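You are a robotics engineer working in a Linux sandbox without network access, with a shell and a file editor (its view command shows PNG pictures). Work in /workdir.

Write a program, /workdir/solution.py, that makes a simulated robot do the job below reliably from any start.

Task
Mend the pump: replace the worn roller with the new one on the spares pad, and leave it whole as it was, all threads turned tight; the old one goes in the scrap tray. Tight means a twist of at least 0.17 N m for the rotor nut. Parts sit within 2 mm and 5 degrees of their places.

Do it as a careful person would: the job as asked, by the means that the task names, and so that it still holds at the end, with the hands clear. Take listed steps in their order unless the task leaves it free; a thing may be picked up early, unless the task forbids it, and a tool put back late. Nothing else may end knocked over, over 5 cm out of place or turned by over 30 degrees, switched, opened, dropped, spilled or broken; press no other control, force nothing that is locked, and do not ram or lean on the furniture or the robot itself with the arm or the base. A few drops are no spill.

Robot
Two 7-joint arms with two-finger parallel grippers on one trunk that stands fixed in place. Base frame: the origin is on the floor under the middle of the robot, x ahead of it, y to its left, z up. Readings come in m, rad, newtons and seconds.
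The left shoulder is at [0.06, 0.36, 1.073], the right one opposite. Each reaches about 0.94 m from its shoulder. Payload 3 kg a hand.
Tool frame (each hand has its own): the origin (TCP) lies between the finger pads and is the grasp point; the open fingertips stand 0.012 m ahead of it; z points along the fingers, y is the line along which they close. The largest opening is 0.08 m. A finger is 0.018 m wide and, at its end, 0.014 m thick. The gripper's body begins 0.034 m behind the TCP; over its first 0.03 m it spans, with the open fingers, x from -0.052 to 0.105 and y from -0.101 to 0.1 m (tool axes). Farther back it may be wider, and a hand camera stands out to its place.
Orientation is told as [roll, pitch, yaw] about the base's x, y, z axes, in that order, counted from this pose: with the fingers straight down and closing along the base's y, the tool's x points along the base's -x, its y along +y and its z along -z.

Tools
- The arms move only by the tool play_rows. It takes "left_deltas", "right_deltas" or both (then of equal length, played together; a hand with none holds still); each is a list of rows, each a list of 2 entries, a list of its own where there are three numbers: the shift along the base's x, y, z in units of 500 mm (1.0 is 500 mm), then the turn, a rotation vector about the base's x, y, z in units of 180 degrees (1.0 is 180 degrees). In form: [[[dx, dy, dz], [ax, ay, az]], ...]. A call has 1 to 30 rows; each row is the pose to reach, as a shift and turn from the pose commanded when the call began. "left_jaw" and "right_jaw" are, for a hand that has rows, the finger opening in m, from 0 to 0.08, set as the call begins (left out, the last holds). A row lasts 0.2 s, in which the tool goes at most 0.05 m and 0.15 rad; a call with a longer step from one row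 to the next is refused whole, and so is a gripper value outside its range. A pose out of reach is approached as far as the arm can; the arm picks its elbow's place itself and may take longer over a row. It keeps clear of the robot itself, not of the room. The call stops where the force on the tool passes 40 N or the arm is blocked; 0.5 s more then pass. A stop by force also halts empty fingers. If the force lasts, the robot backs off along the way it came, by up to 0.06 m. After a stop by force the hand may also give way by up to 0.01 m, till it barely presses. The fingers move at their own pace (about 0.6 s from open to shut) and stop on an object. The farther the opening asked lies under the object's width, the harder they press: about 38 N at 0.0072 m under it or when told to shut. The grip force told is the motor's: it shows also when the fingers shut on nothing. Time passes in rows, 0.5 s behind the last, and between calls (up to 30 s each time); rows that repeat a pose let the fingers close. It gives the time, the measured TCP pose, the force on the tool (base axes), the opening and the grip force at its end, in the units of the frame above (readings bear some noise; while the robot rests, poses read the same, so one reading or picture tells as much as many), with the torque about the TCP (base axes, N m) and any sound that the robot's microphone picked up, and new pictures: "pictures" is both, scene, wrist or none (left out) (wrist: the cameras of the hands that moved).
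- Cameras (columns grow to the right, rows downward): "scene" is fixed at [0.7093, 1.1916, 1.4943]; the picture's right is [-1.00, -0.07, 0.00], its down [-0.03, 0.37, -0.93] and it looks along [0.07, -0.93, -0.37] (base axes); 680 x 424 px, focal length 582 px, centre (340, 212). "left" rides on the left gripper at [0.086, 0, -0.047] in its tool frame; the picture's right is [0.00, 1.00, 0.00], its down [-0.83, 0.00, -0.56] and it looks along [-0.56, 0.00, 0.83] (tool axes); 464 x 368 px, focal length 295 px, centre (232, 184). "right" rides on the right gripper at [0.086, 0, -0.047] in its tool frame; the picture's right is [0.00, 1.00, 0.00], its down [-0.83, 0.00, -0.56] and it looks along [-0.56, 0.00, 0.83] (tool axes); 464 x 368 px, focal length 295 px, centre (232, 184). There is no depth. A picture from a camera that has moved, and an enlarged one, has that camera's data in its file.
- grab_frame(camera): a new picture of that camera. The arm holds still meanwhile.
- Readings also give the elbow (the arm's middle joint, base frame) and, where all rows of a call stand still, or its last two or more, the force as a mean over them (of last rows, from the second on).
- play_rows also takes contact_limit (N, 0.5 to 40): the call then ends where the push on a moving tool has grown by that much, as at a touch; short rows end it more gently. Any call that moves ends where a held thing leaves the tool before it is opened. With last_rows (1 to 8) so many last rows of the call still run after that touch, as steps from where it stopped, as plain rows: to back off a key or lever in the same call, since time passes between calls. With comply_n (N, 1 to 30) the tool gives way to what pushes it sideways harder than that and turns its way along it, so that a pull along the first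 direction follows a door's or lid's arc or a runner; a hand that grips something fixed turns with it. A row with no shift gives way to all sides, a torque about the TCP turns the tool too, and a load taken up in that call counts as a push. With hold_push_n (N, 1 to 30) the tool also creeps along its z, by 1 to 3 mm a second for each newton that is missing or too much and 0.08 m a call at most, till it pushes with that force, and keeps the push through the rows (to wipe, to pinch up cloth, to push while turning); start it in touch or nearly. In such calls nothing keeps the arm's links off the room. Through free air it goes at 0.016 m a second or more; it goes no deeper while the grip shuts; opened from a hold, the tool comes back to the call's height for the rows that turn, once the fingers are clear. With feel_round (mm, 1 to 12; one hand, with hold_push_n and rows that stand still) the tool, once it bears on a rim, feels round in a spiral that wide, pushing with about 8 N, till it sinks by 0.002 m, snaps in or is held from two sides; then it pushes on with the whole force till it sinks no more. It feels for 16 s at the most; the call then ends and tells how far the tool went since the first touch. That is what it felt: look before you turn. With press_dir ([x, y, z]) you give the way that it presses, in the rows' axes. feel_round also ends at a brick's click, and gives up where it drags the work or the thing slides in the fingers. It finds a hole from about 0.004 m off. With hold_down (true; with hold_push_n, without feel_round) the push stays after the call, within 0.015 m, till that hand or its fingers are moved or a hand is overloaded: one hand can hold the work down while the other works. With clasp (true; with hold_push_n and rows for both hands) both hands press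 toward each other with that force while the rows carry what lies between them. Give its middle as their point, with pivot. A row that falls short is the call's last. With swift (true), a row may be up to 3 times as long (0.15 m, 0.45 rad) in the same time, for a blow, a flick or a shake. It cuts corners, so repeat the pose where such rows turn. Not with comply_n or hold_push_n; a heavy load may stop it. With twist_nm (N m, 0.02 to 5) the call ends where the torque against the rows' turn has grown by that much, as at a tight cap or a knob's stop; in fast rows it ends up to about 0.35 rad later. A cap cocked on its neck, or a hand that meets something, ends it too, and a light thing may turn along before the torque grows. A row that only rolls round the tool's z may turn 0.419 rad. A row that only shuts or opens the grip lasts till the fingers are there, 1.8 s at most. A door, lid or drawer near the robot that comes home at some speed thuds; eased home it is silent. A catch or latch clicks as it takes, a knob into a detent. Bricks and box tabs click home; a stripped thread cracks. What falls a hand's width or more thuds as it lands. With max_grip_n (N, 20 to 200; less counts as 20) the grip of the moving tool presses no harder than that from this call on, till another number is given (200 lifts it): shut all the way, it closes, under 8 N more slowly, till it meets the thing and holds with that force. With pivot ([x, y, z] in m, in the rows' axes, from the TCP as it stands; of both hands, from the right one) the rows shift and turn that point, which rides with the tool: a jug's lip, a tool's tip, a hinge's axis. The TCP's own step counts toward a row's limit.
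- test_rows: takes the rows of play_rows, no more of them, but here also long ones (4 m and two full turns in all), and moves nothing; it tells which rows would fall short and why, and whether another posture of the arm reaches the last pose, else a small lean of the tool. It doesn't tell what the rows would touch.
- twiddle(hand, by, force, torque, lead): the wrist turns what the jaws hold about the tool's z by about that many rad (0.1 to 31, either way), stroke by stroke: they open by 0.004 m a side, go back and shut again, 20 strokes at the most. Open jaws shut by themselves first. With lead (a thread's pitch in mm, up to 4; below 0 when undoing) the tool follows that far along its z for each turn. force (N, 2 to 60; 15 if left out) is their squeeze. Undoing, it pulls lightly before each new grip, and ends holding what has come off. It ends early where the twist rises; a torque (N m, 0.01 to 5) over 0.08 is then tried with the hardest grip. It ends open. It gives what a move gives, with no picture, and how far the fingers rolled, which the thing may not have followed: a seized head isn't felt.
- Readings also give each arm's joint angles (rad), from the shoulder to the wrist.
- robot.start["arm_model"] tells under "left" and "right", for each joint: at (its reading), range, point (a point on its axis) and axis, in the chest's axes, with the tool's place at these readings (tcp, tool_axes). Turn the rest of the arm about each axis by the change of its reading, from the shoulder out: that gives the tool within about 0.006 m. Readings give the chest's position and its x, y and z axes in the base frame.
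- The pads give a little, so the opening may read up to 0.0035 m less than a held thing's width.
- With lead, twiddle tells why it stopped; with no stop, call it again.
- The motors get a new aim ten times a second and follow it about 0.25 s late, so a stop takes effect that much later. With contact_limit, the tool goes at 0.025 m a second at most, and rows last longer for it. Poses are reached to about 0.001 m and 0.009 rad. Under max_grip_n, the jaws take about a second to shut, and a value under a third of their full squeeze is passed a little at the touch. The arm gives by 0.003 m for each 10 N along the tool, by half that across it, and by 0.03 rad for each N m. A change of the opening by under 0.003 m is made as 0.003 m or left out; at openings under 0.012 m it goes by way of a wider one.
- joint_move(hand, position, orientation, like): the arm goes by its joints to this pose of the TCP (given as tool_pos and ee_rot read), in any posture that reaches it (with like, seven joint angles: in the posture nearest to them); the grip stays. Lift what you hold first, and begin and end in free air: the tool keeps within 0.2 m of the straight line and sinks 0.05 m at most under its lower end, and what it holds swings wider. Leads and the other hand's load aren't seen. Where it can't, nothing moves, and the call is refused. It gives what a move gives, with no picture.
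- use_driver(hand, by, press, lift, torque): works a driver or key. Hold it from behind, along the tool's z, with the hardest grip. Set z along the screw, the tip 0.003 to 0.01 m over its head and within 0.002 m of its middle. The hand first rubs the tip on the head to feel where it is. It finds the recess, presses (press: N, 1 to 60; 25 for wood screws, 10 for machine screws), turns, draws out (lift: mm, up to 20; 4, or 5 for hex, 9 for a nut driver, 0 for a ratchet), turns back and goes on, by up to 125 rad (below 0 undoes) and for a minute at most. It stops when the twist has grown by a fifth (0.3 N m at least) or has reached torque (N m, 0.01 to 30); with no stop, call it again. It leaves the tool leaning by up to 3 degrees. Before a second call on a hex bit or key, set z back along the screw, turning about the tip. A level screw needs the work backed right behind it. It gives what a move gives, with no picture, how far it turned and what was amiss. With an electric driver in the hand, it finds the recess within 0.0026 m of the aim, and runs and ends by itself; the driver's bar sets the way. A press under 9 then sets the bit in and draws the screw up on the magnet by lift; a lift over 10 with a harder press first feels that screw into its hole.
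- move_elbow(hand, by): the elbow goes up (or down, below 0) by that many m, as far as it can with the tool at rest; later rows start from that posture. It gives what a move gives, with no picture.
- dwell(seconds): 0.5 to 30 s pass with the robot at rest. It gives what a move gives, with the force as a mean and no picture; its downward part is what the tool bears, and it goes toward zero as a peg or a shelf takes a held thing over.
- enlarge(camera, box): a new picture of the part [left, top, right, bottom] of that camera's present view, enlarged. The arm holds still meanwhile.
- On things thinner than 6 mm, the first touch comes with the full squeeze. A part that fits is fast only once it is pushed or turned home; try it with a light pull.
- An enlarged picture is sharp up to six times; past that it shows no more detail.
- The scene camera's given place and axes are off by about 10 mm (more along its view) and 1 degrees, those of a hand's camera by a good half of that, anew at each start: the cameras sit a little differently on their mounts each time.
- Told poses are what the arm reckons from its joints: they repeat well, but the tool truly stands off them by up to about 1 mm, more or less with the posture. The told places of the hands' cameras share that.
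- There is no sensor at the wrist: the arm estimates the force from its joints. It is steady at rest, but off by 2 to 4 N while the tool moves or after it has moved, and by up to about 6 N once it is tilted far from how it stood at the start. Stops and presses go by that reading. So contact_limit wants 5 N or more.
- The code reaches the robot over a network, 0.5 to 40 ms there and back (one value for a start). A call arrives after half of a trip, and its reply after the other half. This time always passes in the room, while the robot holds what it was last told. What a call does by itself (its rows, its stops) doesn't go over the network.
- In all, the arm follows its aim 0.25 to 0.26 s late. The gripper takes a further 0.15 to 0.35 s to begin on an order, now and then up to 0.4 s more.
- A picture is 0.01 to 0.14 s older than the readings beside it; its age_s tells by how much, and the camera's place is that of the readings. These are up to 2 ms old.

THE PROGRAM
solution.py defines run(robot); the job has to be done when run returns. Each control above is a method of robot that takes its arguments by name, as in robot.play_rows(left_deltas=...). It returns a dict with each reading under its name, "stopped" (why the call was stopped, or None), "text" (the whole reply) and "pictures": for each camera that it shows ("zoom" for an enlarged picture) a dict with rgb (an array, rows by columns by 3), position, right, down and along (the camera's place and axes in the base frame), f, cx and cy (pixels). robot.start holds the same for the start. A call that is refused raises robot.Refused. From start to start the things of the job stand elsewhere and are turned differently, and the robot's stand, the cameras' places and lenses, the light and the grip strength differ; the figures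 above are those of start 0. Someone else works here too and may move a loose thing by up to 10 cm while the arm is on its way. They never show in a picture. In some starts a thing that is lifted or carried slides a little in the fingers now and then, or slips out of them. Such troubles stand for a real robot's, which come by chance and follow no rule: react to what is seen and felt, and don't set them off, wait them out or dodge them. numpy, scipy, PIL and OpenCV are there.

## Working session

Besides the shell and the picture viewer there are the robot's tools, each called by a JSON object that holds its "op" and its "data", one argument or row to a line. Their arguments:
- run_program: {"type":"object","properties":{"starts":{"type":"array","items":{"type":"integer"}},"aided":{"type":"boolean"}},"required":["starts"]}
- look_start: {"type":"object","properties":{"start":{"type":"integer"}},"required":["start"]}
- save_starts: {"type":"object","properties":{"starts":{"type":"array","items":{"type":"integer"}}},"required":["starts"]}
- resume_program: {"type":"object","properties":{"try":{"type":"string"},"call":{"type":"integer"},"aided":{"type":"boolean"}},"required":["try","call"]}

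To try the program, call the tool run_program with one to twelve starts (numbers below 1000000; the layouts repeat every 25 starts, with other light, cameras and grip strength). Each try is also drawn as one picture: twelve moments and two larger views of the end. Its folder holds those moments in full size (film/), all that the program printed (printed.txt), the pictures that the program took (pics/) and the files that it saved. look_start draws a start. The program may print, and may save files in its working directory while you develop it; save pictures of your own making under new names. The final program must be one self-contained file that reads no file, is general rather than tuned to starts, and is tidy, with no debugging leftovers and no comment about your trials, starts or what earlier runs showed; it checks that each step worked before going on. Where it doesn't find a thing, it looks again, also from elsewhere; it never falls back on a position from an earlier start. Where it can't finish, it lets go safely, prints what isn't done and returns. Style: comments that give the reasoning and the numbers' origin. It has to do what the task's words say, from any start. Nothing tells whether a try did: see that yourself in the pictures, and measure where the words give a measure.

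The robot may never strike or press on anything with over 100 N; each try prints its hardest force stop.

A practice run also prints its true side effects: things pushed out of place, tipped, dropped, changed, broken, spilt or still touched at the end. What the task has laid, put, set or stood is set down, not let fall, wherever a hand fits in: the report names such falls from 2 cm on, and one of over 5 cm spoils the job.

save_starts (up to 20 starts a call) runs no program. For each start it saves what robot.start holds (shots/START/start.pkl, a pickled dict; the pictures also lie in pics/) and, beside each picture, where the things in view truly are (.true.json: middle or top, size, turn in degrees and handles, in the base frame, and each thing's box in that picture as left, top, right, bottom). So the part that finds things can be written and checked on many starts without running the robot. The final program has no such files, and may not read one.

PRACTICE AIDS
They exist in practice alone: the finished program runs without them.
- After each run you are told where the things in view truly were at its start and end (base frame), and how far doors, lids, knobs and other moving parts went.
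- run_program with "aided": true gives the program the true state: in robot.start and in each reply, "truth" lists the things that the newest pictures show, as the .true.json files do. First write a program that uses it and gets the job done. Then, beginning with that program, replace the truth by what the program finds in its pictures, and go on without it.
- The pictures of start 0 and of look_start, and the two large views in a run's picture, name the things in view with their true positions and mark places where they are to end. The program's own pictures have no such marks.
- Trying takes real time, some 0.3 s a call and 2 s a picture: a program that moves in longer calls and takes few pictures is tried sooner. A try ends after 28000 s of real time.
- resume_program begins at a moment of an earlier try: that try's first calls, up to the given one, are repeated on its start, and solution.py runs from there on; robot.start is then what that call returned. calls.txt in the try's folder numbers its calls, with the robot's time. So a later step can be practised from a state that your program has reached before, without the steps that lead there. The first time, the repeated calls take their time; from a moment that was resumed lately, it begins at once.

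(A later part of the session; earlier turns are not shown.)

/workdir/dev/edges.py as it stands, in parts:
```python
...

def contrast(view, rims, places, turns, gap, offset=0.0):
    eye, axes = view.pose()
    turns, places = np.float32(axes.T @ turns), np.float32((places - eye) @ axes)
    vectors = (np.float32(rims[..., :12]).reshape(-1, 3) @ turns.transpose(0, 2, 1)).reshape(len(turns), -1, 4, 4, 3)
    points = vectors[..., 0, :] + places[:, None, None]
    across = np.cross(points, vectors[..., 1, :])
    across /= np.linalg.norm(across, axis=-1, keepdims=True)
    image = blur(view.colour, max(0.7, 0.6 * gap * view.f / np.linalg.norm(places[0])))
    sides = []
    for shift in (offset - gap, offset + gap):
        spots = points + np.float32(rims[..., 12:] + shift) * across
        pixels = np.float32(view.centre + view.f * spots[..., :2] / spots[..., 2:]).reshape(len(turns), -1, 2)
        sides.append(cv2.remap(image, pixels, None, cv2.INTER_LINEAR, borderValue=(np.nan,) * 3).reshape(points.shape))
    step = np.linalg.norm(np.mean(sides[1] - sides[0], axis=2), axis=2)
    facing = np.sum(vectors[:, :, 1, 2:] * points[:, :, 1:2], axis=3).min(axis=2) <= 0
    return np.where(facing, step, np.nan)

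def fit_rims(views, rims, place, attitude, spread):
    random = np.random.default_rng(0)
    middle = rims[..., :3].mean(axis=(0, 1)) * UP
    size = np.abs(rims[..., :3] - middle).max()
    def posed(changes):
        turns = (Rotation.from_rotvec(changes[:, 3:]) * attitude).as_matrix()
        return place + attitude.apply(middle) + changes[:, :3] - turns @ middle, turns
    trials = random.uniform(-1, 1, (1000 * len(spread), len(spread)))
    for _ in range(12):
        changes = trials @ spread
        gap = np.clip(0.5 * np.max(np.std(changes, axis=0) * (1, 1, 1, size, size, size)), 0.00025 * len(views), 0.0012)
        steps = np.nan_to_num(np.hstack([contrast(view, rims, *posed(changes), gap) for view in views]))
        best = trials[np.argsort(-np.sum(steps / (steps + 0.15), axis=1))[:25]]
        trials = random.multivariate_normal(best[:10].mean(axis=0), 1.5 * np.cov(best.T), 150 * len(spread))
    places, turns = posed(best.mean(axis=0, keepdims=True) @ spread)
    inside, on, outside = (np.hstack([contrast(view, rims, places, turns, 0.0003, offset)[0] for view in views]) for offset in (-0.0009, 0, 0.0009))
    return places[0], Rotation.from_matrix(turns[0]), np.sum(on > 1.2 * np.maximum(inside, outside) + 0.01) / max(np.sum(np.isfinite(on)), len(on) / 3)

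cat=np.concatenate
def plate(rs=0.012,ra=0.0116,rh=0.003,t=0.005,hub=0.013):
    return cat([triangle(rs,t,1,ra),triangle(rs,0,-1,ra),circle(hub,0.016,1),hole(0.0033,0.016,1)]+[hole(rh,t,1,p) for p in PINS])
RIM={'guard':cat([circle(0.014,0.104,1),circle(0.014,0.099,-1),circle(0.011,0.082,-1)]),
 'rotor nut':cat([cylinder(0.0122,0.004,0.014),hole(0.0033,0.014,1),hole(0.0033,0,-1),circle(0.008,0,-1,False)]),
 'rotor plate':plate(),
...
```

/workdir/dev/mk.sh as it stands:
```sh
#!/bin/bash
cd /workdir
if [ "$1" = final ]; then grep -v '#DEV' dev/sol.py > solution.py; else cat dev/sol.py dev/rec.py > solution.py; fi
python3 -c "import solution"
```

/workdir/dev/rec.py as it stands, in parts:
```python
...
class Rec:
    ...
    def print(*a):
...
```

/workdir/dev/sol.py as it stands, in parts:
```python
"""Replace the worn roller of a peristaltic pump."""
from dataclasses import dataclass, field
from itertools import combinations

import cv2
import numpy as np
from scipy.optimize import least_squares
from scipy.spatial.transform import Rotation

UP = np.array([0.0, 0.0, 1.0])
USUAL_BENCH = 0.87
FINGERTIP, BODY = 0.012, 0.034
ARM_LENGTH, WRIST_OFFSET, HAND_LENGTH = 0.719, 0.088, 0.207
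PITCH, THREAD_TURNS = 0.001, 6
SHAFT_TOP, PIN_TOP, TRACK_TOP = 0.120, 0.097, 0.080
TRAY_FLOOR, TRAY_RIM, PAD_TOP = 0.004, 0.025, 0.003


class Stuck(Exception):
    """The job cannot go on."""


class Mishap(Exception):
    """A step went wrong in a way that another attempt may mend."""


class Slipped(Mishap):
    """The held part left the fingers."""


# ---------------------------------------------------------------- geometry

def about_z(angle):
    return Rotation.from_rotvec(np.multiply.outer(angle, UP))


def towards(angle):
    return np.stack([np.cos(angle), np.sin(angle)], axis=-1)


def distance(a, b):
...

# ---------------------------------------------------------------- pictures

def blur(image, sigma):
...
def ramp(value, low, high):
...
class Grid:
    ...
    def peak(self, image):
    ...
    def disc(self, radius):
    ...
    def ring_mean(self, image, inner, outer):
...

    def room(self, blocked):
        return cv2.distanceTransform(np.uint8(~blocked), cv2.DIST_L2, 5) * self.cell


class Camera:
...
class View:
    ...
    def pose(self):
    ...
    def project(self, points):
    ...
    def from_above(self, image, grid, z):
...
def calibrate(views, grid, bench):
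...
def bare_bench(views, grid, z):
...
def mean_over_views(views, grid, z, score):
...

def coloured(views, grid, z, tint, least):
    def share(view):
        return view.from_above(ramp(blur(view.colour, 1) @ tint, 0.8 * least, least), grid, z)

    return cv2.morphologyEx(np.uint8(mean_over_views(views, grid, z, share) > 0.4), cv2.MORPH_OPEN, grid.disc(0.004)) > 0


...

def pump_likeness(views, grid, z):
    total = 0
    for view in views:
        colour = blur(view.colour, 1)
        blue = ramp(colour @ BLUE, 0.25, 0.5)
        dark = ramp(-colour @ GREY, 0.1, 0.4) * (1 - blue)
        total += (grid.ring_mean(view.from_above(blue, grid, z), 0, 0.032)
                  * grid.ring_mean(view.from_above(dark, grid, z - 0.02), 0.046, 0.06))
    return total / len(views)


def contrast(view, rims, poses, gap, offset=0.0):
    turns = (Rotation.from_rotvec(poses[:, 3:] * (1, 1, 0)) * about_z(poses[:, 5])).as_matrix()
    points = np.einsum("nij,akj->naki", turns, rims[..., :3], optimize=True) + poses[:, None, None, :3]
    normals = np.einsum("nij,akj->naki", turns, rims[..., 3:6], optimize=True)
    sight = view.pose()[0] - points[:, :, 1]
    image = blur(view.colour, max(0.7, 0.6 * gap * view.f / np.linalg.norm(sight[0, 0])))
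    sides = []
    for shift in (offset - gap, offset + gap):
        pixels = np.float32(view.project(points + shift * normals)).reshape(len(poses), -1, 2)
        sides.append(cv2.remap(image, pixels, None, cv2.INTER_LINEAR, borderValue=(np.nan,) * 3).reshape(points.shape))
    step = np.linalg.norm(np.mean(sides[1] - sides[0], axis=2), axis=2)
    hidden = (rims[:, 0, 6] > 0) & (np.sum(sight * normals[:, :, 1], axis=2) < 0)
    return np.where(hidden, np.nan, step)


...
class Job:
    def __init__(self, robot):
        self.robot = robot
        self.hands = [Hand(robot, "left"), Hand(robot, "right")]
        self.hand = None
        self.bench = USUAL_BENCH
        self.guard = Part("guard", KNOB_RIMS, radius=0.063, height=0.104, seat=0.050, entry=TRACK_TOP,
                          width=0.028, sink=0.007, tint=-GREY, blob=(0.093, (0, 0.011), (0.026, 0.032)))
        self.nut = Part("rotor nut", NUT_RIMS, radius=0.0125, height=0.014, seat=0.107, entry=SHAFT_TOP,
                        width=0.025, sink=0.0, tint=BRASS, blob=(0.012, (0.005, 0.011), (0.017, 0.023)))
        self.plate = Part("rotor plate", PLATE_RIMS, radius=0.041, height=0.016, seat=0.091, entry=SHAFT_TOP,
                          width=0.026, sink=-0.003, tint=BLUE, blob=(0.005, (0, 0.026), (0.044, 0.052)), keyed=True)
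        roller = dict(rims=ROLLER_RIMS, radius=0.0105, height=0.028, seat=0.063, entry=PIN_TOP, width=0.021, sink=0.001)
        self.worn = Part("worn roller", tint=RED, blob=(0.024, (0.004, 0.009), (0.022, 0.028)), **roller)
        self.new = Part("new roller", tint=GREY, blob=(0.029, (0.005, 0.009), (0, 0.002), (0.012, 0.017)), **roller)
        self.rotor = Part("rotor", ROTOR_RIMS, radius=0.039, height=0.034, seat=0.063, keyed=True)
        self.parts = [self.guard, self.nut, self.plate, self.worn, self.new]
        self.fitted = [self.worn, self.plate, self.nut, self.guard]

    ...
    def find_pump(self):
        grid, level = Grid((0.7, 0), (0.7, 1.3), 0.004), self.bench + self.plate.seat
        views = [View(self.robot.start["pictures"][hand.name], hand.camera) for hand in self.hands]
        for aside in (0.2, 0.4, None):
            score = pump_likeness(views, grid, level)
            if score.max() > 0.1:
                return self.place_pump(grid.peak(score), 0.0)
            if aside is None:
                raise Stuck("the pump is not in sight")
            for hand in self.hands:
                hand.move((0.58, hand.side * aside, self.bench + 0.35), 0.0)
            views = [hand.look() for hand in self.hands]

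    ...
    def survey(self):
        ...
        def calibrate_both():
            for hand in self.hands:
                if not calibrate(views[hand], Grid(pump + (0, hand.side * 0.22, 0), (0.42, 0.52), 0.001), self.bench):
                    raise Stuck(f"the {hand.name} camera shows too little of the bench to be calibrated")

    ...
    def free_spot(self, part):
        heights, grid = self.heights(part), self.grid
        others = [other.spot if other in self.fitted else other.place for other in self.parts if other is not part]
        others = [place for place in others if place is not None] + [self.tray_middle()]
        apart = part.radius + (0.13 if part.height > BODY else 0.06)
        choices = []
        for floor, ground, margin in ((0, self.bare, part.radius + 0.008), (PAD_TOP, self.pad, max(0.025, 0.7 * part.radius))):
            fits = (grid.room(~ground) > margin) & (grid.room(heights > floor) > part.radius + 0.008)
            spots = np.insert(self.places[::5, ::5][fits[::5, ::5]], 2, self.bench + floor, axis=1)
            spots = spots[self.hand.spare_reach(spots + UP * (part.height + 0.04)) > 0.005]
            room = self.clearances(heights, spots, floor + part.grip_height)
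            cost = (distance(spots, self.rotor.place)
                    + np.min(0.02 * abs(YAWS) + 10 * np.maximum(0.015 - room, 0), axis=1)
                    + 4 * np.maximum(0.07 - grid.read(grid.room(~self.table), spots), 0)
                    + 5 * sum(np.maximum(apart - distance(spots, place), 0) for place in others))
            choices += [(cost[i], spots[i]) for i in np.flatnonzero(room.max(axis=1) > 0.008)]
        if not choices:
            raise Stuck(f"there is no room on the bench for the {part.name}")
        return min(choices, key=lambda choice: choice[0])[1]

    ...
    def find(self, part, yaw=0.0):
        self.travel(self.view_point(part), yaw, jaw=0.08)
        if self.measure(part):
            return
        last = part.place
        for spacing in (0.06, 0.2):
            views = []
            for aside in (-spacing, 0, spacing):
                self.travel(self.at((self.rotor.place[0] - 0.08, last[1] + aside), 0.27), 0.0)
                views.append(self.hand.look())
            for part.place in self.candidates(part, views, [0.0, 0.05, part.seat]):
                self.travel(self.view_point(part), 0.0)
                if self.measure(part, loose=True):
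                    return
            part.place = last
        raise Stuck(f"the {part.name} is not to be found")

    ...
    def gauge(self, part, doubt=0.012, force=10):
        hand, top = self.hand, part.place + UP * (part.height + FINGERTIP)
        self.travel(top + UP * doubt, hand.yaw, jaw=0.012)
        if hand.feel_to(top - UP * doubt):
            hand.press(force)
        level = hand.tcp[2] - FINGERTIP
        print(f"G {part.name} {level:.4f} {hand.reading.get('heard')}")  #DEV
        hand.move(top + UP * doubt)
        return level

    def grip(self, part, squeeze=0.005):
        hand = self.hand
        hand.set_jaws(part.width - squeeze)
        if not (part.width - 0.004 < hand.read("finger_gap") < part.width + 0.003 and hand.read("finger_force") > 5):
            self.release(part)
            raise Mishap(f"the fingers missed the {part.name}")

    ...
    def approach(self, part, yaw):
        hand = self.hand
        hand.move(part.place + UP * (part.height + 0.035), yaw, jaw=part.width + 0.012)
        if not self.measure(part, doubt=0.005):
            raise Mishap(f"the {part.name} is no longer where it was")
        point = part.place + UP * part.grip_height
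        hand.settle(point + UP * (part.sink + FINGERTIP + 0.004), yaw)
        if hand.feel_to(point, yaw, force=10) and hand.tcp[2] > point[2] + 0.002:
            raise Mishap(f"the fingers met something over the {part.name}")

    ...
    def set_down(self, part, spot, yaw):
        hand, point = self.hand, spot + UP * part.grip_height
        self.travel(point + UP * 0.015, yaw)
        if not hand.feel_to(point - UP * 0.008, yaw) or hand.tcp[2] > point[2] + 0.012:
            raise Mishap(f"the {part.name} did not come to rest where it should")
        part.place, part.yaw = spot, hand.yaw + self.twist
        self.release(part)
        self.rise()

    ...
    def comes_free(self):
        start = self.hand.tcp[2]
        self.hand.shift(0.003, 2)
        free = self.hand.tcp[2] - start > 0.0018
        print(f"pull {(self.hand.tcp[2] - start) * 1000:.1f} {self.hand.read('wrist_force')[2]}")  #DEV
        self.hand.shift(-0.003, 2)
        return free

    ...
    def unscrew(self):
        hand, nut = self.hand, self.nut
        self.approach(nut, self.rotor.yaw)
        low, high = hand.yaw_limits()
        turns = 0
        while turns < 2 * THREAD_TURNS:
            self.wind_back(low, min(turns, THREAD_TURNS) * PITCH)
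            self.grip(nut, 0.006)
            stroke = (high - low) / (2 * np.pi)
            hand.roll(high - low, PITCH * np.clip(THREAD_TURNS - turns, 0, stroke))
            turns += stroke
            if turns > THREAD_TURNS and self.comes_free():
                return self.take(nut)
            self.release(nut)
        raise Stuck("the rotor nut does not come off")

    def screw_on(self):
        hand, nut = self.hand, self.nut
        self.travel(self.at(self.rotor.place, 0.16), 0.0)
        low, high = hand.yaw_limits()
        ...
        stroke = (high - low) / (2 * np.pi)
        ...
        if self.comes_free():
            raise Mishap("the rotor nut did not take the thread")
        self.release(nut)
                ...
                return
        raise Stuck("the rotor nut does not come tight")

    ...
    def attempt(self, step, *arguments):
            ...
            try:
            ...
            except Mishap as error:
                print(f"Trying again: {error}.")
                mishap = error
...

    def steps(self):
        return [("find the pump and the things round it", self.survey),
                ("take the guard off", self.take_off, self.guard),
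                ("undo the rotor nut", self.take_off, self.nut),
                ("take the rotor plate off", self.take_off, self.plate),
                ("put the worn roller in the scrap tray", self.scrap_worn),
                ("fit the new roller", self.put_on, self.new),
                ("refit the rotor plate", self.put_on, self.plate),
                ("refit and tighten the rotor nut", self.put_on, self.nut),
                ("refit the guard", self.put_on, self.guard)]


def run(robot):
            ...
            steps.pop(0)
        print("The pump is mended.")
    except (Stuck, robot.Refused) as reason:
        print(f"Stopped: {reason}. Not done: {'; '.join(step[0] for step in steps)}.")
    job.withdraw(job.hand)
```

View /workdir/dev/m.png

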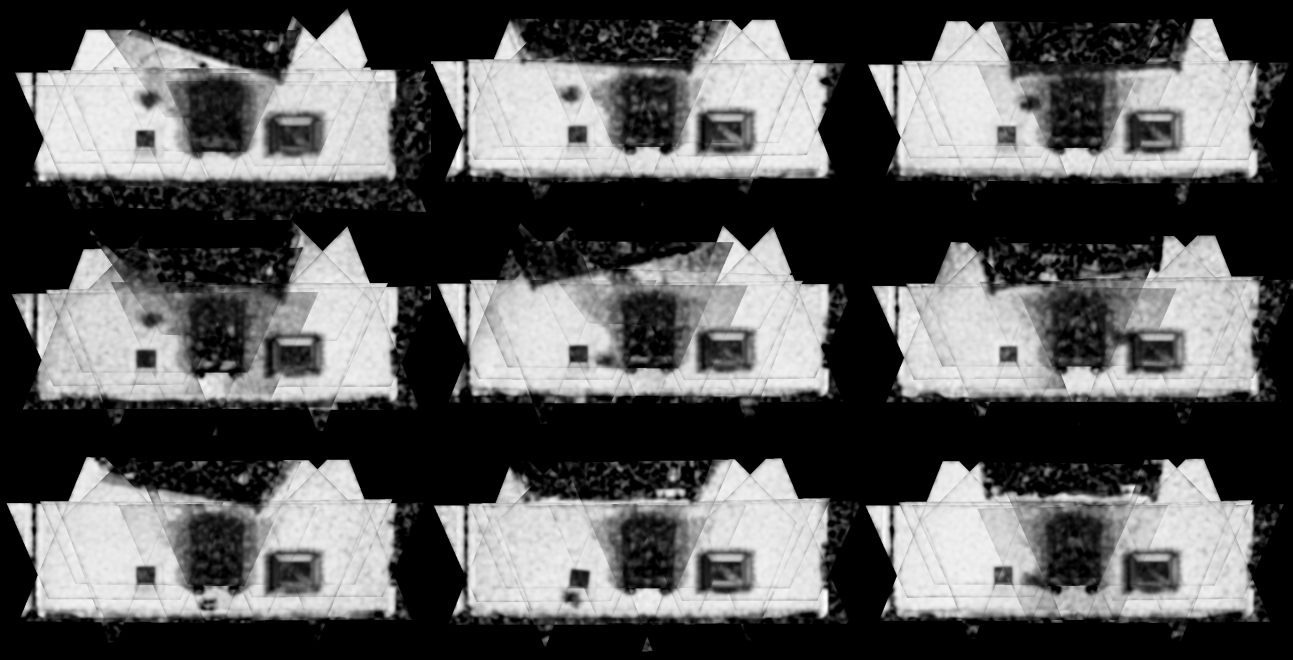

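```bash
cd /workdir && python3 - <<'E'
old=open('dev/sol_v1.py').read()
def cut(a,b): return old[old.index(a):old.index(b)]
head='''"""Replace the worn roller of a peristaltic pump."""
from dataclasses import dataclass, field
from itertools import combinations

import cv2
import numpy as np
from scipy.optimize import least_squares
from scipy.spatial.transform import Rotation

UP = np.array([0.0, 0.0, 1.0])
USUAL_BENCH = 0.87
FINGERTIP, PAD_MIDDLE, STAND_OFF = 0.012, 0.007, 0.038
ARM_LENGTH, WRIST_OFFSET, HAND_LENGTH = 0.719, 0.088, 0.207
PITCH, THREAD_TURNS = 0.001, 6
SHAFT_TOP, PIN_TOP, TRACK_TOP = 0.120, 0.097, 0.080
TRAY_FLOOR, TRAY_RIM, PAD_TOP = 0.004, 0.025, 0.003
THIRD = 2 * np.pi / 3


class Stuck(Exception):
    """The job cannot go on."""


class Mishap(Exception):
    """A step went wrong in a way that another attempt may mend."""


class Slipped(Mishap):
    """The held part left the fingers."""


# ---------------------------------------------------------------- geometry

def about_z(angle):
    return Rotation.from_rotvec(np.multiply.outer(angle, UP))


def towards(angle):
    return np.stack([np.cos(angle), np.sin(angle), 0 * angle], axis=-1)


def wrap(angle, period=2 * np.pi):
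    return (angle + period / 2) % period - period / 2


def distance(a, b):
    return np.linalg.norm(np.asarray(a)[..., :2] - np.asarray(b)[..., :2], axis=-1)


def lean_and_yaw(attitude):
    *_, z, w = attitude.as_quat()
    yaw = wrap(2 * np.arctan2(z, w))
    return (attitude * about_z(-yaw)).as_rotvec(), yaw


def pairings(*choices):
    return [values.ravel() for values in np.meshgrid(*choices, indexing="ij")]


# ---------------------------------------------------------------- the parts

def rim(points, outward, face, convex):
    end = np.broadcast_to(face * UP, points.shape)
    return np.c_[points, np.cross(UP, outward), end, outward if convex else end, np.zeros(len(points))].reshape(-1, 4, 13)


def circle(radius, z, face, middle=0, convex=True, arcs=12):
    outward = towards(np.linspace(0, 2 * np.pi, 4 * arcs, endpoint=False))
    return rim(middle + radius * outward + z * UP, outward, face, convex)


def hole(radius, z, face, middle=0):
    return circle(radius, z, face, middle, convex=False, arcs=6)


def cylinder(radius, bottom, top):
    heights = np.linspace(bottom, top, 2 + 4 * round((top - bottom) / 0.007))[1:-1]
    flanks = [[*(z * UP), *(side * UP), *UP, *-UP, radius] for side in (1, -1) for z in heights]
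    return np.concatenate([circle(radius, bottom, -1), circle(radius, top, 1), np.reshape(flanks, (-1, 4, 13))])


def rounded_triangle(corners, radius, z, face):
    rims = []
    for corner, following in zip(corners, np.roll(corners, -1, axis=0)):
        outward = towards(np.arctan2(corner[1], corner[0]) + np.linspace(-THIRD / 2, THIRD / 2, 16))
        rims.append(rim(corner + (radius - 0.0004) * outward + z * UP, outward, face, True))
        side = np.linspace(corner, following, 24) + radius * outward[-1] + z * UP
        rims.append(rim(side, np.tile(outward[-1], (24, 1)), face, True))
    return np.concatenate(rims)


PINS = 0.028 * towards(np.pi + np.arange(3) * THIRD)
KNOB_RIMS = np.concatenate([circle(0.014, 0.104, 1), circle(0.014, 0.099, -1), circle(0.011, 0.082, -1)])
NUT_RIMS = np.concatenate([cylinder(0.0122, 0.004, 0.014), hole(0.0033, 0.014, 1), hole(0.0033, 0, -1),
                           circle(0.008, 0, -1, convex=False)])
PLATE_RIMS = np.concatenate([rounded_triangle(PINS, 0.012, 0.005, 1), rounded_triangle(PINS, 0.012, 0, -1),
                             circle(0.013, 0.016, 1), hole(0.0033, 0.016, 1), *(hole(0.003, 0.005, 1, pin) for pin in PINS)])
ROLLER_RIMS = np.concatenate([cylinder(0.0104, 0, 0.028), hole(0.003, 0.028, 1), hole(0.003, 0, -1)])
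ROTOR_RIMS = np.concatenate([circle(0.038, 0, 1, arcs=24), *(circle(0.0104, 0.028, 1, pin) for pin in PINS[1:])])

GREY, BLUE, BRASS, RED, GREEN = np.float32([(1 / 3,) * 3, (-1, 0, 1), (0.5, 0.5, -1), (1, -1, 0), (-1, 1, 0)])


@dataclass(eq=False)
class Part:
    name: str
    rims: np.ndarray
    radius: float
    height: float
    seat: float
    tint: np.ndarray
    blob: tuple
    match: float = 0.45
    entry: float = 0.0
    width: float = 0.0
    grip_height: float = 0.0
    keyed: bool = False
    tumbles: bool = False
    place: np.ndarray = field(default_factory=lambda: np.zeros(3))
    attitude: Rotation = field(default_factory=Rotation.identity)
    spot: np.ndarray = None

    @property
    def axis(self):
        return self.attitude.apply(UP)

    @property
    def yaw(self):
        return lean_and_yaw(self.attitude)[1]

    @property
    def middle(self):
        return self.place + self.axis * self.height / 2

    @property
    def top(self):
        return self.middle[2] + self.half_height(self.axis)

    def half_height(self, axis):
        return self.height / 2 * abs(axis[..., 2]) + self.radius * np.hypot(axis[..., 0], axis[..., 1])

    def put(self, middle, attitude):
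        self.place, self.attitude = middle - attitude.apply(UP) * self.height / 2, attitude


@dataclass
class Grip:
    middle: np.ndarray
    attitude: Rotation

    @property
    def straight(self):
        return self.attitude.apply(UP)[2] > 0.999


'''
pics=cut('# ---------------------------------------------------------------- pictures','def coloured(')
pics=pics.replace('''    def room(self, blocked):''','''    def swell(self, image, margin):
        return cv2.dilate(np.float32(image), self.disc(margin))

    def room(self, blocked):''')
pics+='''def coloured_patch(views, grid, z, tint, least):
    def share(view):
        return view.from_above(ramp(blur(view.colour, 1) @ tint, 0.8 * least, least), grid, z)

    mask = cv2.morphologyEx(np.uint8(mean_over_views(views, grid, z, share) > 0.4), cv2.MORPH_OPEN, grid.disc(0.004))
    outlines = [cv2.convexHull(outline) for outline in cv2.findContours(mask, cv2.RETR_EXTERNAL, cv2.CHAIN_APPROX_SIMPLE)[0]]
    return cv2.drawContours(0 * mask, sorted(outlines, key=cv2.contourArea)[-1:], -1, 1, cv2.FILLED) > 0


def likeness(views, grid, part, foot):
    level, face, *around = part.blob

    def score(view):
        image = view.from_above(view.colour @ part.tint, grid, foot + level)
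        return grid.ring_mean(image, *face) - np.max([grid.ring_mean(image, *ring) for ring in around], axis=0)

    return mean_over_views(views, grid, foot + level, score)


def novelty(earlier, grid, z):
    def score(view):
        change = view.from_above(view.colour, grid, z) - earlier[view].from_above(earlier[view].colour, grid, z)
        change = np.linalg.norm(blur(change, 0.7) - blur(change, 8), axis=2)
        change = change / (change + 0.15)
        return grid.ring_mean(change, 0, 0.01) - grid.ring_mean(change, 0.024, 0.032)

    return mean_over_views(list(earlier), grid, z, score)


'''+cut('def pump_likeness(','def contrast(')+'''def contrast(view, rims, places, turns, gap, offset=0.0):
    eye, axes = view.pose()
    turns, places = np.float32(axes.T @ turns), np.float32((places - eye) @ axes)
    vectors = (np.float32(rims[..., :12]).reshape(-1, 3) @ turns.transpose(0, 2, 1)).reshape(len(turns), -1, 4, 4, 3)
    points = vectors[..., 0, :] + places[:, None, None]
    across = np.cross(points, vectors[..., 1, :])
    across /= np.linalg.norm(across, axis=-1, keepdims=True)
    image = blur(view.colour, max(0.7, 0.6 * gap * view.f / np.linalg.norm(places[0])))
    sides = []
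    for shift in (offset - gap, offset + gap):
        spots = points + np.float32(rims[..., 12:] + shift) * across
        pixels = np.float32(view.centre + view.f * spots[..., :2] / spots[..., 2:]).reshape(len(turns), -1, 2)
        sides.append(cv2.remap(image, pixels, None, cv2.INTER_LINEAR, borderValue=(np.nan,) * 3).reshape(points.shape))
    step = np.linalg.norm(np.mean(sides[1] - sides[0], axis=2), axis=2)
    in_sight = np.sum(vectors[:, :, 1, 2:] * points[:, :, 1:2], axis=3).min(axis=2) <= 0
    return np.where(in_sight, step, np.nan)


def fit_rims(views, rims, place, attitude, doubts):
    random = np.random.default_rng(0)
    spread = np.diag(doubts)[np.flatnonzero(doubts)]
    pivot = rims[..., 2].mean() * UP
    size = np.abs(rims[..., :3] - pivot).max()

    def posed(trials):
        changes = trials @ spread
        turns = (attitude * Rotation.from_rotvec(changes[:, 3:])).as_matrix()
        return place + attitude.apply(pivot) + changes[:, :3] - turns @ pivot, turns

    trials = random.uniform(-1, 1, (1000 * len(spread), len(spread)))
    for _ in range(12):
        scatter = np.max(np.std(trials @ spread, axis=0) * (1, 1, 1, size, size, size))
        gap, poses = np.clip(0.5 * scatter, 0.00025 * len(views), 0.0012), posed(trials)
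        steps = np.nan_to_num(np.hstack([contrast(view, rims, *poses, gap) for view in views]))
        best = trials[np.argsort(-np.sum(steps / (steps + 0.15), axis=1))[:25]]
        trials = random.multivariate_normal(best[:10].mean(axis=0), 1.5 * np.cov(best.T), 150 * len(spread))
    places, turns = posed(best.mean(axis=0, keepdims=True))
    inside, on, outside = (np.hstack([contrast(view, rims, places, turns, 0.0003, offset)[0] for view in views])
                           for offset in (-0.0009, 0, 0.0009))
    match = np.sum(on > 1.2 * np.maximum(inside, outside) + 0.01) / max(np.sum(np.isfinite(on)), len(on) / 3)
    return match, places[0], Rotation.from_matrix(turns[0])


'''
open('dev/p1.py','w').write(head+pics)
E
cat > dev/p2.py <<'E'
# ---------------------------------------------------------------- one arm

class Hand:
    def __init__(self, robot, name):
        self.robot, self.name, self.reading = robot, name, robot.start
        self.side = 1 if name == "left" else -1
        model = robot.start["arm_model"][name]
        self.shoulder = np.add(robot.start["chest position"], model["point"][0])
        self.roll_sign = np.sign(model["axis"][6][2])
        self.roll_range = np.sort(self.roll_sign * np.array(model["range"][6]))
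        self.aim = self.attitude
        self.camera = Camera()
        self.trued = False
        self.holding = None
        self.heard = ""

    def read(self, what):
        return np.array(self.reading[f"{self.name}_{what}"])

    @property
    def tcp(self):
        return self.read("tool_pos")

    @property
    def attitude(self):
        return Rotation.from_euler("xyz", self.read("ee_rot"))

    @property
    def yaw(self):
        return lean_and_yaw(self.attitude)[1]

    @property
    def wrist_roll(self):
        return self.roll_sign * self.read("joint angles")[6]

    def spare_reach(self, points, attitudes=about_z(0)):
        along, across = np.split(attitudes.inv().apply(points - self.shoulder)[..., ::-1], [1], axis=-1)
        return ARM_LENGTH - np.hypot(along[..., 0] + HAND_LENGTH, np.linalg.norm(across, axis=-1) - WRIST_OFFSET)

    def roll_for(self, points, attitudes):
        wrist = points + attitudes.apply(UP * HAND_LENGTH) - self.shoulder
        forearm = attitudes.inv().apply(towards(np.arctan2(wrist[..., 1], wrist[..., 0])) - 0.4 * UP)
        return -np.arctan2(forearm[..., 1], forearm[..., 0])

    def reaches(self, points, attitudes):
        off_centre = abs(wrap(self.roll_for(points, attitudes) - self.roll_range.mean()))
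        return (self.spare_reach(points, attitudes) > 0.002) & (off_centre < np.ptp(self.roll_range) / 2 - 0.35)

    def within_reach(self, point, attitude):
        axis = np.cross(point - self.shoulder, UP)
        for lean in np.arange(0, 0.9, 0.01):
            leant = Rotation.from_rotvec(lean * axis / np.linalg.norm(axis)) * attitude
            if self.spare_reach(point, leant) > 0:
                return leant
        raise Mishap("a place is out of the arm's reach")

    def play(self, rows, jaw=None, **options):
        options[f"{self.name}_deltas"] = [[list(shift / 0.5), list(turn / np.pi)] for shift, turn in rows]
        if jaw is not None:
            options[f"{self.name}_jaw"] = jaw
        self.reading = self.robot.play_rows(**options)
        self.heard += str(self.reading.get("heard"))
        stopped = self.reading["stopped"] or ""
        if self.holding and ("left the tool" in stopped or self.read("finger_gap") < self.holding.width - 0.008):
            raise Slipped(f"the {self.holding.name} slipped out of the fingers")
        return stopped

    def go(self, point, attitude, step, **options):
        self.aim = self.aim if attitude is None else attitude
        end = self.within_reach(point, self.aim)
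        end_lean, end_yaw = lean_and_yaw(end)
        for _ in range(8):
            lean, yaw = lean_and_yaw(self.attitude)
            middle = self.roll_range.mean() - self.wrist_roll
            roll = middle + wrap(self.roll_for(point, end) - self.roll_for(self.tcp, self.attitude) - middle)
            shift, tip, turn = point - self.tcp, end_lean - lean, roll + wrap(end_yaw - yaw - roll)
            count = 1 + int(max(np.linalg.norm(shift) / step, (abs(turn) + np.linalg.norm(tip)) / 0.14))
            rows = []
            for share in np.arange(1, min(count, 26) + 1) / count:
                between = Rotation.from_rotvec(lean + share * tip) * about_z(yaw + share * turn)
                rows.append((share * shift, (between * self.attitude.inv()).as_rotvec()))
            stopped = self.play(rows, **options)
            if stopped or len(rows) == count:
                return stopped
        return "the arm makes no headway"

    def move(self, point, attitude=None, jaw=None, **options):
        stopped = self.go(point, attitude, 0.02 if self.holding else 0.04, jaw=jaw, **options)
        if stopped:
            raise Mishap(stopped)

    def settle(self, point, attitude=None):
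        for _ in range(3):
            self.move(point, attitude)
            if np.linalg.norm(self.tcp - point) < 0.0005:
                break
        if np.linalg.norm(self.tcp - point) > 0.002 or (self.attitude * self.aim.inv()).magnitude() > 0.06:
            raise Mishap("the arm fell short of its pose")

    def feel_to(self, point, force=7):
        return bool(self.go(point, None, 0.0015, contact_limit=force))

    def shift(self, rise, count=1, **options):
        return self.play([(UP * rise * (i + 1) / count, 0 * UP) for i in range(count)], **options)

    def press(self, force):
        self.shift(0, 8, hold_push_n=force)

    def set_jaws(self, opening):
        self.shift(0, 2, jaw=opening)

    def roll(self, angle, rise, step=0.4, **options):
        count = 1 + int(abs(angle) / step)
        stopped = self.play([(UP * rise * share, UP * angle * share) for share in np.arange(1, count + 1) / count], **options)
        self.aim = about_z(self.yaw)
        return stopped

    def look(self):
        self.whole_view = View(self.robot.grab_frame(camera=self.name)["pictures"][self.name], self.camera)
        self.whole_attitude, self.whole_tcp = self.attitude, self.tcp
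        return self.whole_view

    def look_at(self, point, radius):
        point = self.whole_tcp + (self.whole_attitude * self.attitude.inv()).apply(point - self.tcp)
        view = self.whole_view
        size = np.array(view.colour.shape[1::-1])
        share = np.clip(2 * view.f * radius / np.linalg.norm(point - view.told_place) / size[1], 1 / 6, 0.9)
        corner = np.clip(view.project(point) - share * size / 2, 0, (1 - share) * size)
        box = [int(edge) for edge in (*corner, *(corner + share * size))]
        return View(self.robot.enlarge(camera=self.name, box=box)["pictures"]["zoom"], self.camera)


def hand_outline(width):
    points = [(x, y, z) for x, z in ((-0.04, 0.034), (-0.02, 0.034), (0, 0.034), (0.02, 0.034), (0.036, 0.034), (0.051, 0.043))
              for y in np.linspace(-0.101, 0.101, 15)]
    points += [(x, y, z) for x, z in ((-0.055, 0.035), (-0.07, 0.036), (-0.085, 0.044), (-0.099, 0.052), (-0.118, 0.09))
               for y in (-0.03, -0.01, 0.01, 0.03)]
    points += [(*(0.055 * towards(angle))[:2], z) for angle in np.arange(8) * np.pi / 4 for z in (0.08, 0.12, 0.16, 0.2, 0.24)]
    points += [(x, side * (width / 2 + 0.006 + y), z) for x in (-0.009, 0.009) for side in (1, -1)
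               for y, z in ((0, -FINGERTIP), (0.007, -FINGERTIP), (0.014, -FINGERTIP), (0.02, 0.01), (0.026, 0.025))]
    return np.array(points)


E
cat > dev/p3.py <<'E'
# ---------------------------------------------------------------- the job

YAWS = np.radians(np.arange(-180, 180, 10))
SURVEY = [(-0.09, 0.30, 0.26, 0), (-0.03, 0.26, 0.21, 1.2), (-0.03, 0.26, 0.21, -1.2),
          (-0.03, 0.26, 0.21, 0), (0.0, 0.14, 0.28, 0), (-0.11, 0.08, 0.26, 0)]


class Job:
    def __init__(self, robot):
        self.robot = robot
        self.hands = [Hand(robot, "left"), Hand(robot, "right")]
        self.hand = self.pump_hand = self.grip = self.stray = None
        self.bench = USUAL_BENCH
        self.guard = Part("guard", KNOB_RIMS, radius=0.063, height=0.104, seat=0.050, entry=TRACK_TOP, match=0.55,
                          width=0.028, grip_height=0.097, tint=-GREY, blob=(0.093, (0, 0.011), (0.026, 0.032)))
        self.nut = Part("rotor nut", NUT_RIMS, radius=0.0125, height=0.014, seat=0.107, entry=SHAFT_TOP, tumbles=True,
                        width=0.025, grip_height=0.014, tint=BRASS, blob=(0.012, (0.005, 0.011), (0.017, 0.023)))
        self.plate = Part("rotor plate", PLATE_RIMS, radius=0.041, height=0.016, seat=0.091, entry=SHAFT_TOP, keyed=True,
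                          width=0.026, grip_height=0.019, tint=BLUE, blob=(0.005, (0, 0.026), (0.044, 0.052)), match=0.33)
        roller = dict(rims=ROLLER_RIMS, radius=0.0105, height=0.028, seat=0.063, entry=PIN_TOP, tumbles=True,
                      width=0.021, grip_height=0.027)
        self.worn = Part("worn roller", tint=RED, blob=(0.018, (0, 0.009), (0.022, 0.028)), **roller)
        self.new = Part("new roller", tint=GREY, blob=(0.029, (0.005, 0.009), (0, 0.002), (0.012, 0.017)), **roller)
        self.rotor = Part("rotor", ROTOR_RIMS, radius=0.039, height=0.034, seat=0.063, keyed=True, match=0.36,
                          tint=GREY, blob=(0.008, (0, 0.032), (0.046, 0.058)))
        self.parts = [self.guard, self.nut, self.plate, self.worn, self.new]
        self.fitted = [self.worn, self.plate, self.nut, self.guard]
        self.engaged = THREAD_TURNS

    # ------------------------------------------------------------ getting about

    def at(self, place, height):
        return np.r_[place[:2], self.bench + height]

    def use(self, hand):
        if self.hand not in (None, hand):
            self.withdraw()
        self.hand = hand

    def choose_hand(self, *places):
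        points = np.array([self.at(place, SHAFT_TOP) for place in places])
        self.use(max(self.hands, key=lambda hand: min(hand.spare_reach(points).min(), 0.02) + 0.005 * (hand is self.hand)))

    def withdraw(self):
        hand = self.hand
        hand.move(np.r_[hand.tcp[:2], max(hand.tcp[2], self.bench + 0.2)])
        hand.move(hand.shoulder + (0.39, hand.side * 0.09, 0.15), about_z(0), jaw=0.08)

    def safe_level(self):
        held = self.hand.holding
        tallest = max([self.bench + SHAFT_TOP] + [part.top for part in self.parts if part is not held])
        hanging = held.grip_height + (0 if self.grip.straight else held.radius / 2) if held else 0
        return tallest + 0.014 + max(hanging, FINGERTIP + 0.005)

    def rise(self):
        if self.hand.tcp[2] < self.safe_level() - 0.003:
            self.hand.move(np.r_[self.hand.tcp[:2], self.safe_level()])

    def travel(self, point, attitude, jaw=None):
        self.rise()
        self.hand.move(np.r_[point[:2], max(point[2], self.safe_level())], attitude, jaw)
        if point[2] < self.safe_level():
            self.hand.move(point, contact_limit=12)

    def look_from(self, point, yaw=0.0):
        self.travel(point, about_z(yaw), jaw=0.08)
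        return self.hand.look()

    # ------------------------------------------------------------ the first look round

    def find_pump(self):
        grid, level = Grid((0.7, 0), (0.7, 1.3), 0.004), self.bench + self.plate.seat
        views = [View(self.robot.start["pictures"][hand.name], hand.camera) for hand in self.hands]
        for aside in (0.2, 0.4, None):
            score = pump_likeness(views, grid, level)
            if score.max() > 0.1:
                return self.place_pump(grid.peak(score), 0.0)
            if aside is None:
                raise Stuck("the pump is not in sight")
            for hand in self.hands:
                hand.move(self.at((0.58, hand.side * aside), 0.35), about_z(0))
            views = [hand.look() for hand in self.hands]

    def place_pump(self, middle, yaw):
        self.rotor.place, self.rotor.attitude = self.at(middle, self.rotor.seat), about_z(yaw)
        for part in self.fitted:
            part.place, part.attitude = self.seat_of(part), self.rotor.attitude

    def seat_of(self, part):
        offset = self.rotor.attitude.apply(PINS[0]) if part in (self.worn, self.new) else 0
        return self.at(self.rotor.place + offset, part.seat + (part is self.nut) * (THREAD_TURNS - self.engaged) * PITCH)

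    def look_round(self, hand):
        self.use(hand)
        return [self.look_from(self.at(self.origin + (ahead, hand.side * aside, 0), height), yaw)
                for ahead, aside, height, yaw in SURVEY]

    def survey(self):
        self.find_pump()
        self.origin = pump = self.rotor.place
        self.hands.sort(key=lambda hand: hand.spare_reach(pump))
        self.hand = self.hands[1]
        self.first_views = {hand: self.look_round(hand) for hand in self.hands}

        def calibrate_both():
            for hand, views in self.first_views.items():
                if not calibrate(views, Grid(pump + (0, hand.side * 0.22, 0), (0.42, 0.52), 0.001), self.bench):
                    raise Stuck(f"the {hand.name} camera shows too little of the bench to be calibrated")

        calibrate_both()
        views, near = sum(self.first_views.values(), []), Grid(pump, (0.2, 0.2), 0.002)
        self.place_pump(near.peak(pump_likeness(views, near, self.bench + self.plate.seat + 0.005)), 0.0)
        self.map_bench(views)
        self.measure_pump(true_up=False)
        self.bench = self.gauge(self.guard, 0.025) - self.guard.seat - self.guard.height
        calibrate_both()
        self.place_pump(self.rotor.place, 0.0)
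        self.new.place = next(iter(self.candidates(self.new, views, {})), self.at(pump, 0))
        for part in (self.guard, self.plate, self.nut):
            part.spot, _ = self.plan_parking(part, Grip(UP * (part.height / 2 - part.grip_height), about_z(0)))

    def map_bench(self, views):
        self.grid = grid = Grid(self.rotor.place + (0.03, 0, 0), (0.56, 1.1), 0.0012)
        self.places = grid.places()
        self.tray = coloured_patch(views, grid, self.bench + 0.6 * TRAY_RIM, RED, 0.8)
        self.pad = coloured_patch(views, grid, self.bench + PAD_TOP, GREEN, 0.4)
        bare = bare_bench(views, grid, self.bench)
        known = bare | self.tray | self.pad | (np.abs(self.places - self.rotor.place[:2]).max(axis=2) < 0.1)
        self.table = grid.room(~(cv2.morphologyEx(np.uint8(known), cv2.MORPH_CLOSE, grid.disc(0.025)) > 0)) > 0.012
        self.bare = bare & self.table
        self.surroundings = 1.4 * np.maximum(grid.room(self.table) - 0.006, 0) * (self.places[..., 0] > self.rotor.place[0] - 0.08)

    def find_tray(self):
        for _ in range(4):
            if self.tray.any():
                middle = self.tray_middle()
                views = [self.look_from(self.at(middle + (-0.06, aside, 0), 0.22)) for aside in (0, self.hand.side * 0.06)]
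            else:
                middle, views = None, self.look_round(self.hands[0]) + self.look_round(self.hands[1])
            self.tray = coloured_patch(views, self.grid, self.bench + 0.6 * TRAY_RIM, RED, 0.8)
            self.tray &= self.tray.sum() * self.grid.cell ** 2 > 0.002
            if middle is not None and self.tray.any() and distance(middle, self.tray_middle()) < 0.015:
                return
        raise Stuck("the scrap tray is not to be found")

    def tray_middle(self):
        return self.at(np.mean(self.places[self.tray], axis=0), TRAY_FLOOR)

    # ------------------------------------------------------------ room for the hand

    def heights(self, without):
        tray = self.tray * np.where(self.grid.room(~self.tray) < 0.008, TRAY_RIM, TRAY_FLOOR)
        squared = about_z(wrap(self.rotor.yaw, THIRD)).as_matrix()[:2, :2]
        along, across = np.moveaxis((self.places - self.rotor.place[:2]) @ squared, 2, 0)
        shapes = [((abs(along) < 0.075) & (abs(across) < 0.075), 0.05),
                  ((abs(along + 0.08) < 0.011) & (abs(abs(across) - 0.043) < 0.008), 0.04)]
        shapes += [(np.hypot(along, across) < radius, top) for radius, top in
                   ((0.06, 0.058), (0.054, TRACK_TOP), (self.rotor.radius, PIN_TOP - 0.006), (0.004, SHAFT_TOP))]
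        for part in self.parts:
            if part is not without:
                radius = max(part.radius, distance(part.place, part.middle) + 0.5 * part.radius)
                shapes.append((distance(self.places, part.middle) < radius, part.top - self.bench))
                if part.spot is not None:
                    shapes.append((distance(self.places, part.spot) < part.radius, part.height + PAD_TOP))
        return np.max([self.surroundings, tray, self.pad * PAD_TOP] + [inside * top for inside, top in shapes], axis=0)

    def best_pose(self, part, points, attitudes, costs):
        costs = np.where(self.hand.reaches(points, attitudes), costs, np.inf)
        heights, outline = self.heights(part), hand_outline(part.width)
        outline = np.r_[outline, outline + UP * STAND_OFF]
        maps = [(self.bench + self.grid.swell(heights, margin), price)
                for margin, price in ((0.002, np.inf), (0.005, 0.2), (0.009, 0.1), (0.016, 0.1))]
        least, best = np.inf, None
        for batch in np.array_split(np.argsort(costs), 1 + len(costs) // 1000):
            if costs[batch[0]] >= least:
                break
            hands = points[batch, None] + outline @ attitudes[batch].as_matrix().transpose(0, 2, 1)
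            totals = costs[batch] + sum(np.where((hands[..., 2] < self.grid.read(tops, hands) + 0.0005).any(axis=1), price, 0)
                                        for tops, price in maps)
            if totals.min() < least:
                least, best = totals.min(), batch[totals.argmin()]
        if best is None:
            raise Mishap(f"there is no room for the hand at the {part.name}")
        print(f"P {part.name} {np.round(points[best], 3)} {np.round(attitudes[best].as_euler('ZYX', degrees=True))} cost {costs[best]:.2f} {least:.2f}")  #DEV
        return best

    def plan_grip(self, part):
        slant = 180 if part.tumbles else 10
        yaws, pitches, backs = pairings(YAWS, np.radians(np.arange(-slant, slant + 1, 5)), PAD_MIDDLE + np.arange(3) * 0.0017)
        attitudes = part.attitude * about_z(yaws - part.yaw) * Rotation.from_euler("y", pitches[:, None])
        wrists = attitudes.apply(UP)
        points = part.place + part.axis * (part.grip_height - PAD_MIDDLE) + backs[:, None] * wrists
        costs = (abs(pitches) + 0.3 * (pitches != 0) + 40 * backs + 0.02 * attitudes.magnitude()
                 + np.where(wrists[:, 2] < 0.5, np.inf, 0))
        best = self.best_pose(part, points, attitudes, costs)
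        return points[best], attitudes[best]

    def plan_rest(self, part, grip, spots, spot_costs):
        yaws, pitches = pairings(YAWS, np.radians(np.arange(-60, 61, 5)))
        attitudes = Rotation.from_euler("ZY", np.c_[yaws, pitches])
        axes = (attitudes * grip.attitude).apply(UP)
        tilts = np.arccos(np.clip(abs(axes[:, 2]) if part in (self.worn, self.new) else axes[:, 2], -1, 1))
        costs = 0.02 * abs(yaws) + np.select(
            [tilts < 0.4, part.tumbles & (abs(tilts - np.pi / 2) < 0.1), tilts > np.pi - 0.1],
            [2 * tilts, 1.5 + 0.3 * axes[:, 0] + abs(axes[:, 2]), 3.0], np.inf)
        i, j = pairings(np.arange(len(spots)), np.flatnonzero(np.isfinite(costs)))
        middles = spots[i] + UP * part.half_height(axes[j])[:, None]
        best = self.best_pose(part, middles - attitudes[j].apply(grip.middle), attitudes[j], spot_costs[i] + costs[j])
        return spots[i[best]], attitudes[j[best]]

    def plan_parking(self, part, grip):
        heights, grid = self.heights(part), self.grid
        spots = []
        for floor, ground, margin in ((0, self.bare, part.radius + 0.008), (PAD_TOP, self.pad, max(0.025, 0.7 * part.radius))):
            fits = (grid.room(~ground) > margin) & (grid.room(heights > floor + 0.001) > part.radius + 0.008)
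            spots.append(np.insert(self.places[::7, ::7][fits[::7, ::7]], 2, self.bench + floor, axis=1))
        spots = np.concatenate(spots)
        if not len(spots):
            raise Stuck(f"there is no room on the bench for the {part.name}")
        others = [other.spot if other in self.fitted else other.place for other in self.parts if other is not part]
        others = [place for place in others if place is not None] + [self.tray_middle()] * bool(self.tray.any())
        apart = part.radius + (0.13 if part is self.guard else 0.06)
        costs = (distance(spots, self.rotor.place)
                 + 1.0 * (self.pump_hand.spare_reach(spots + UP * (part.height + 0.04)) < 0.005)
                 + 4 * np.maximum(0.07 - grid.read(grid.room(~self.table), spots), 0)
                 + 5 * sum(np.maximum(apart - distance(spots, place), 0) for place in others))
        return self.plan_rest(part, grip, spots, costs)

    # ------------------------------------------------------------ finding parts

    def view_point(self, part):
        return np.r_[part.middle[:2], max(part.top + 0.055, self.safe_level())]

    def close_up(self, part, doubt):
        reach = np.abs(part.rims[..., :2]).max()
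        return self.hand.look_at(part.place + part.axis * part.rims[..., 2].mean(), reach + doubt + 0.012)

    def measure(self, part, doubt):
        doubts = (doubt, doubt, 0, 0, 0, 0.15 * part.keyed)
        match, place, attitude = fit_rims([self.close_up(part, doubt)], part.rims, part.place, part.attitude, doubts)
        print(f"M {part.name} {np.round(place, 4)} d{np.round((place - part.place)[:2] * 1000, 1)} yaw {lean_and_yaw(attitude)[1]:.3f} q{match:.2f}")  #DEV
        if match >= part.match:
            part.place, part.attitude = place, attitude
        return match >= part.match

    def examine(self, part):
        views = []
        for yaw in (0.8, -0.8):
            self.travel(self.view_point(part), about_z(yaw), jaw=0.08)
            views.append(self.close_up(part, 0.018))
        return self.recognise(part, views)

    def recognise(self, part, views):
        level, spin = about_z(part.yaw), THIRD / 2 * part.keyed
        on_floor = self.at(part.middle, self.grid.read(self.heights(part), part.middle))
        fits = [fit_rims(views, part.rims, on_floor, level, (0.015, 0.015, 0, 0, 0, spin))]
        attitudes = [level]
        if part.tumbles:
            attitudes += [Rotation.from_euler("ZY", (heading, np.pi / 2)) for heading in np.arange(8) * np.pi / 4]
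        if part is self.nut:
            attitudes.append(Rotation.from_euler("y", np.pi))
        for attitude in attitudes:
            place = part.middle - attitude.apply(UP) * part.height / 2
            _, place, attitude = fit_rims(views, part.rims, place, attitude, (0.015, 0.015, 0.012, 0.3, 0.3, spin))
            match, *pose = fit_rims(views, part.rims, place, attitude, (0.003, 0.003, 0.004, 0.3, 0.3, 0.15 * part.keyed))
            fits.append((match - 0.08, *pose))
        match, place, attitude = max(fits, key=lambda fit: fit[0])
        middle = place + attitude.apply(UP) * part.height / 2
        print(f"E {part.name} {np.round(middle, 4)} axis {np.round(attitude.apply(UP), 2)} q {np.round([fit[0] for fit in fits], 2)}")  #DEV
        if match < part.match - 0.08:
            return False
        if part in (self.worn, self.new):
            others = [*(self.rotor.middle + self.rotor.attitude.apply(PINS[1:])), (self.new if part is self.worn else self.worn).middle]
            if np.linalg.norm(others - middle, axis=1).min() < 0.015:
                return False
            if attitude.apply(UP) @ (2 * UP + self.hand.shoulder - middle) < 0:
                attitude = attitude * Rotation.from_euler("y", np.pi)
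        part.put(middle, attitude)
        return True

    def candidates(self, part, views, earlier):
        grid = Grid(self.origin + (0.03, 0, 0), (0.5, 1.0), 0.0015)
        places = grid.places()
        allowed = self.grid.read(self.grid.room(self.table) < 0.04, places)
        feet = self.bench + np.array([0, 0.015, 0.03, 0.05, 0.063, 0.08, 0.095, 0.11])
        scores = [likeness(views, grid, part, foot) for foot in feet]
        if earlier and part is self.new:
            feet = np.r_[feet, self.bench, self.bench + 0.05]
            scores += [2 * novelty(earlier, grid, foot + part.radius) for foot in feet[-2:]]
        floor = self.bench + self.grid.read(self.grid.swell(self.heights(part), part.radius), places)
        scores = np.array([score * allowed * (foot < floor + 0.02) for score, foot in zip(scores, feet)])
        found = []
        while len(found) < 4 and scores.max() > 0.2:
            found.append(np.r_[grid.peak(scores.max(axis=0)), feet[scores.max(axis=(1, 2)).argmax()]])
            print(f"C {part.name} {np.round(found[-1], 3)} {scores.max():.2f}")  #DEV
            scores[:, distance(places, found[-1]) < 0.025] = 0
        return found

    def search(self, part):
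        last = part.place
        views = [self.look_from(self.at((self.rotor.place[0] - 0.07, last[1] + aside), 0.28)) for aside in (-0.07, 0, 0.07)]
        earlier, tried = {}, []
        for hand in (None, *sorted(self.hands, key=lambda hand: hand.side * (self.origin[1] - last[1]))):
            if hand:
                earlier.update(zip(self.look_round(hand), self.first_views[hand]))
            for place in self.candidates(part, views + list(earlier), earlier) + [self.seat_of(part)] * (part is self.new):
                if all(np.linalg.norm(place - other) > 0.012 for other in tried):
                    tried.append(place)
                    part.place, part.attitude = place, about_z(part.yaw)
                    self.choose_hand(place)
                    if self.examine(part):
                        return
        part.place = last
        raise Stuck(f"the {part.name} is not to be found")

    def measure_pump(self, true_up=True):
        hand = self.hand
        top = next((part for part in (self.guard, self.plate) if part in self.fitted), self.rotor)
        yaw, places = wrap(self.rotor.yaw, THIRD), []
        for turn in [np.pi] * (true_up and not hand.trued) + [0]:
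            self.travel(self.view_point(top), about_z(yaw + turn), jaw=0.08)
            if not self.measure(top, 0.012):
                if not self.examine(top):
                    self.search(top)
                self.place_pump(top.place, top.yaw)
                raise Mishap("the pump is not quite where it was")
            places.append(top.place)
        if len(places) == 2:
            error = (hand.whole_attitude * hand.attitude.inv()).apply(places[0] - places[1]) / 2
            print("true", np.round(error * 1000, 2))  #DEV
            hand.camera.mount[:3] += hand.whole_view.told_axes.inv().apply(error)
            hand.trued = True
        self.place_pump(np.mean(places, axis=0), top.yaw)
        self.pump_hand = hand

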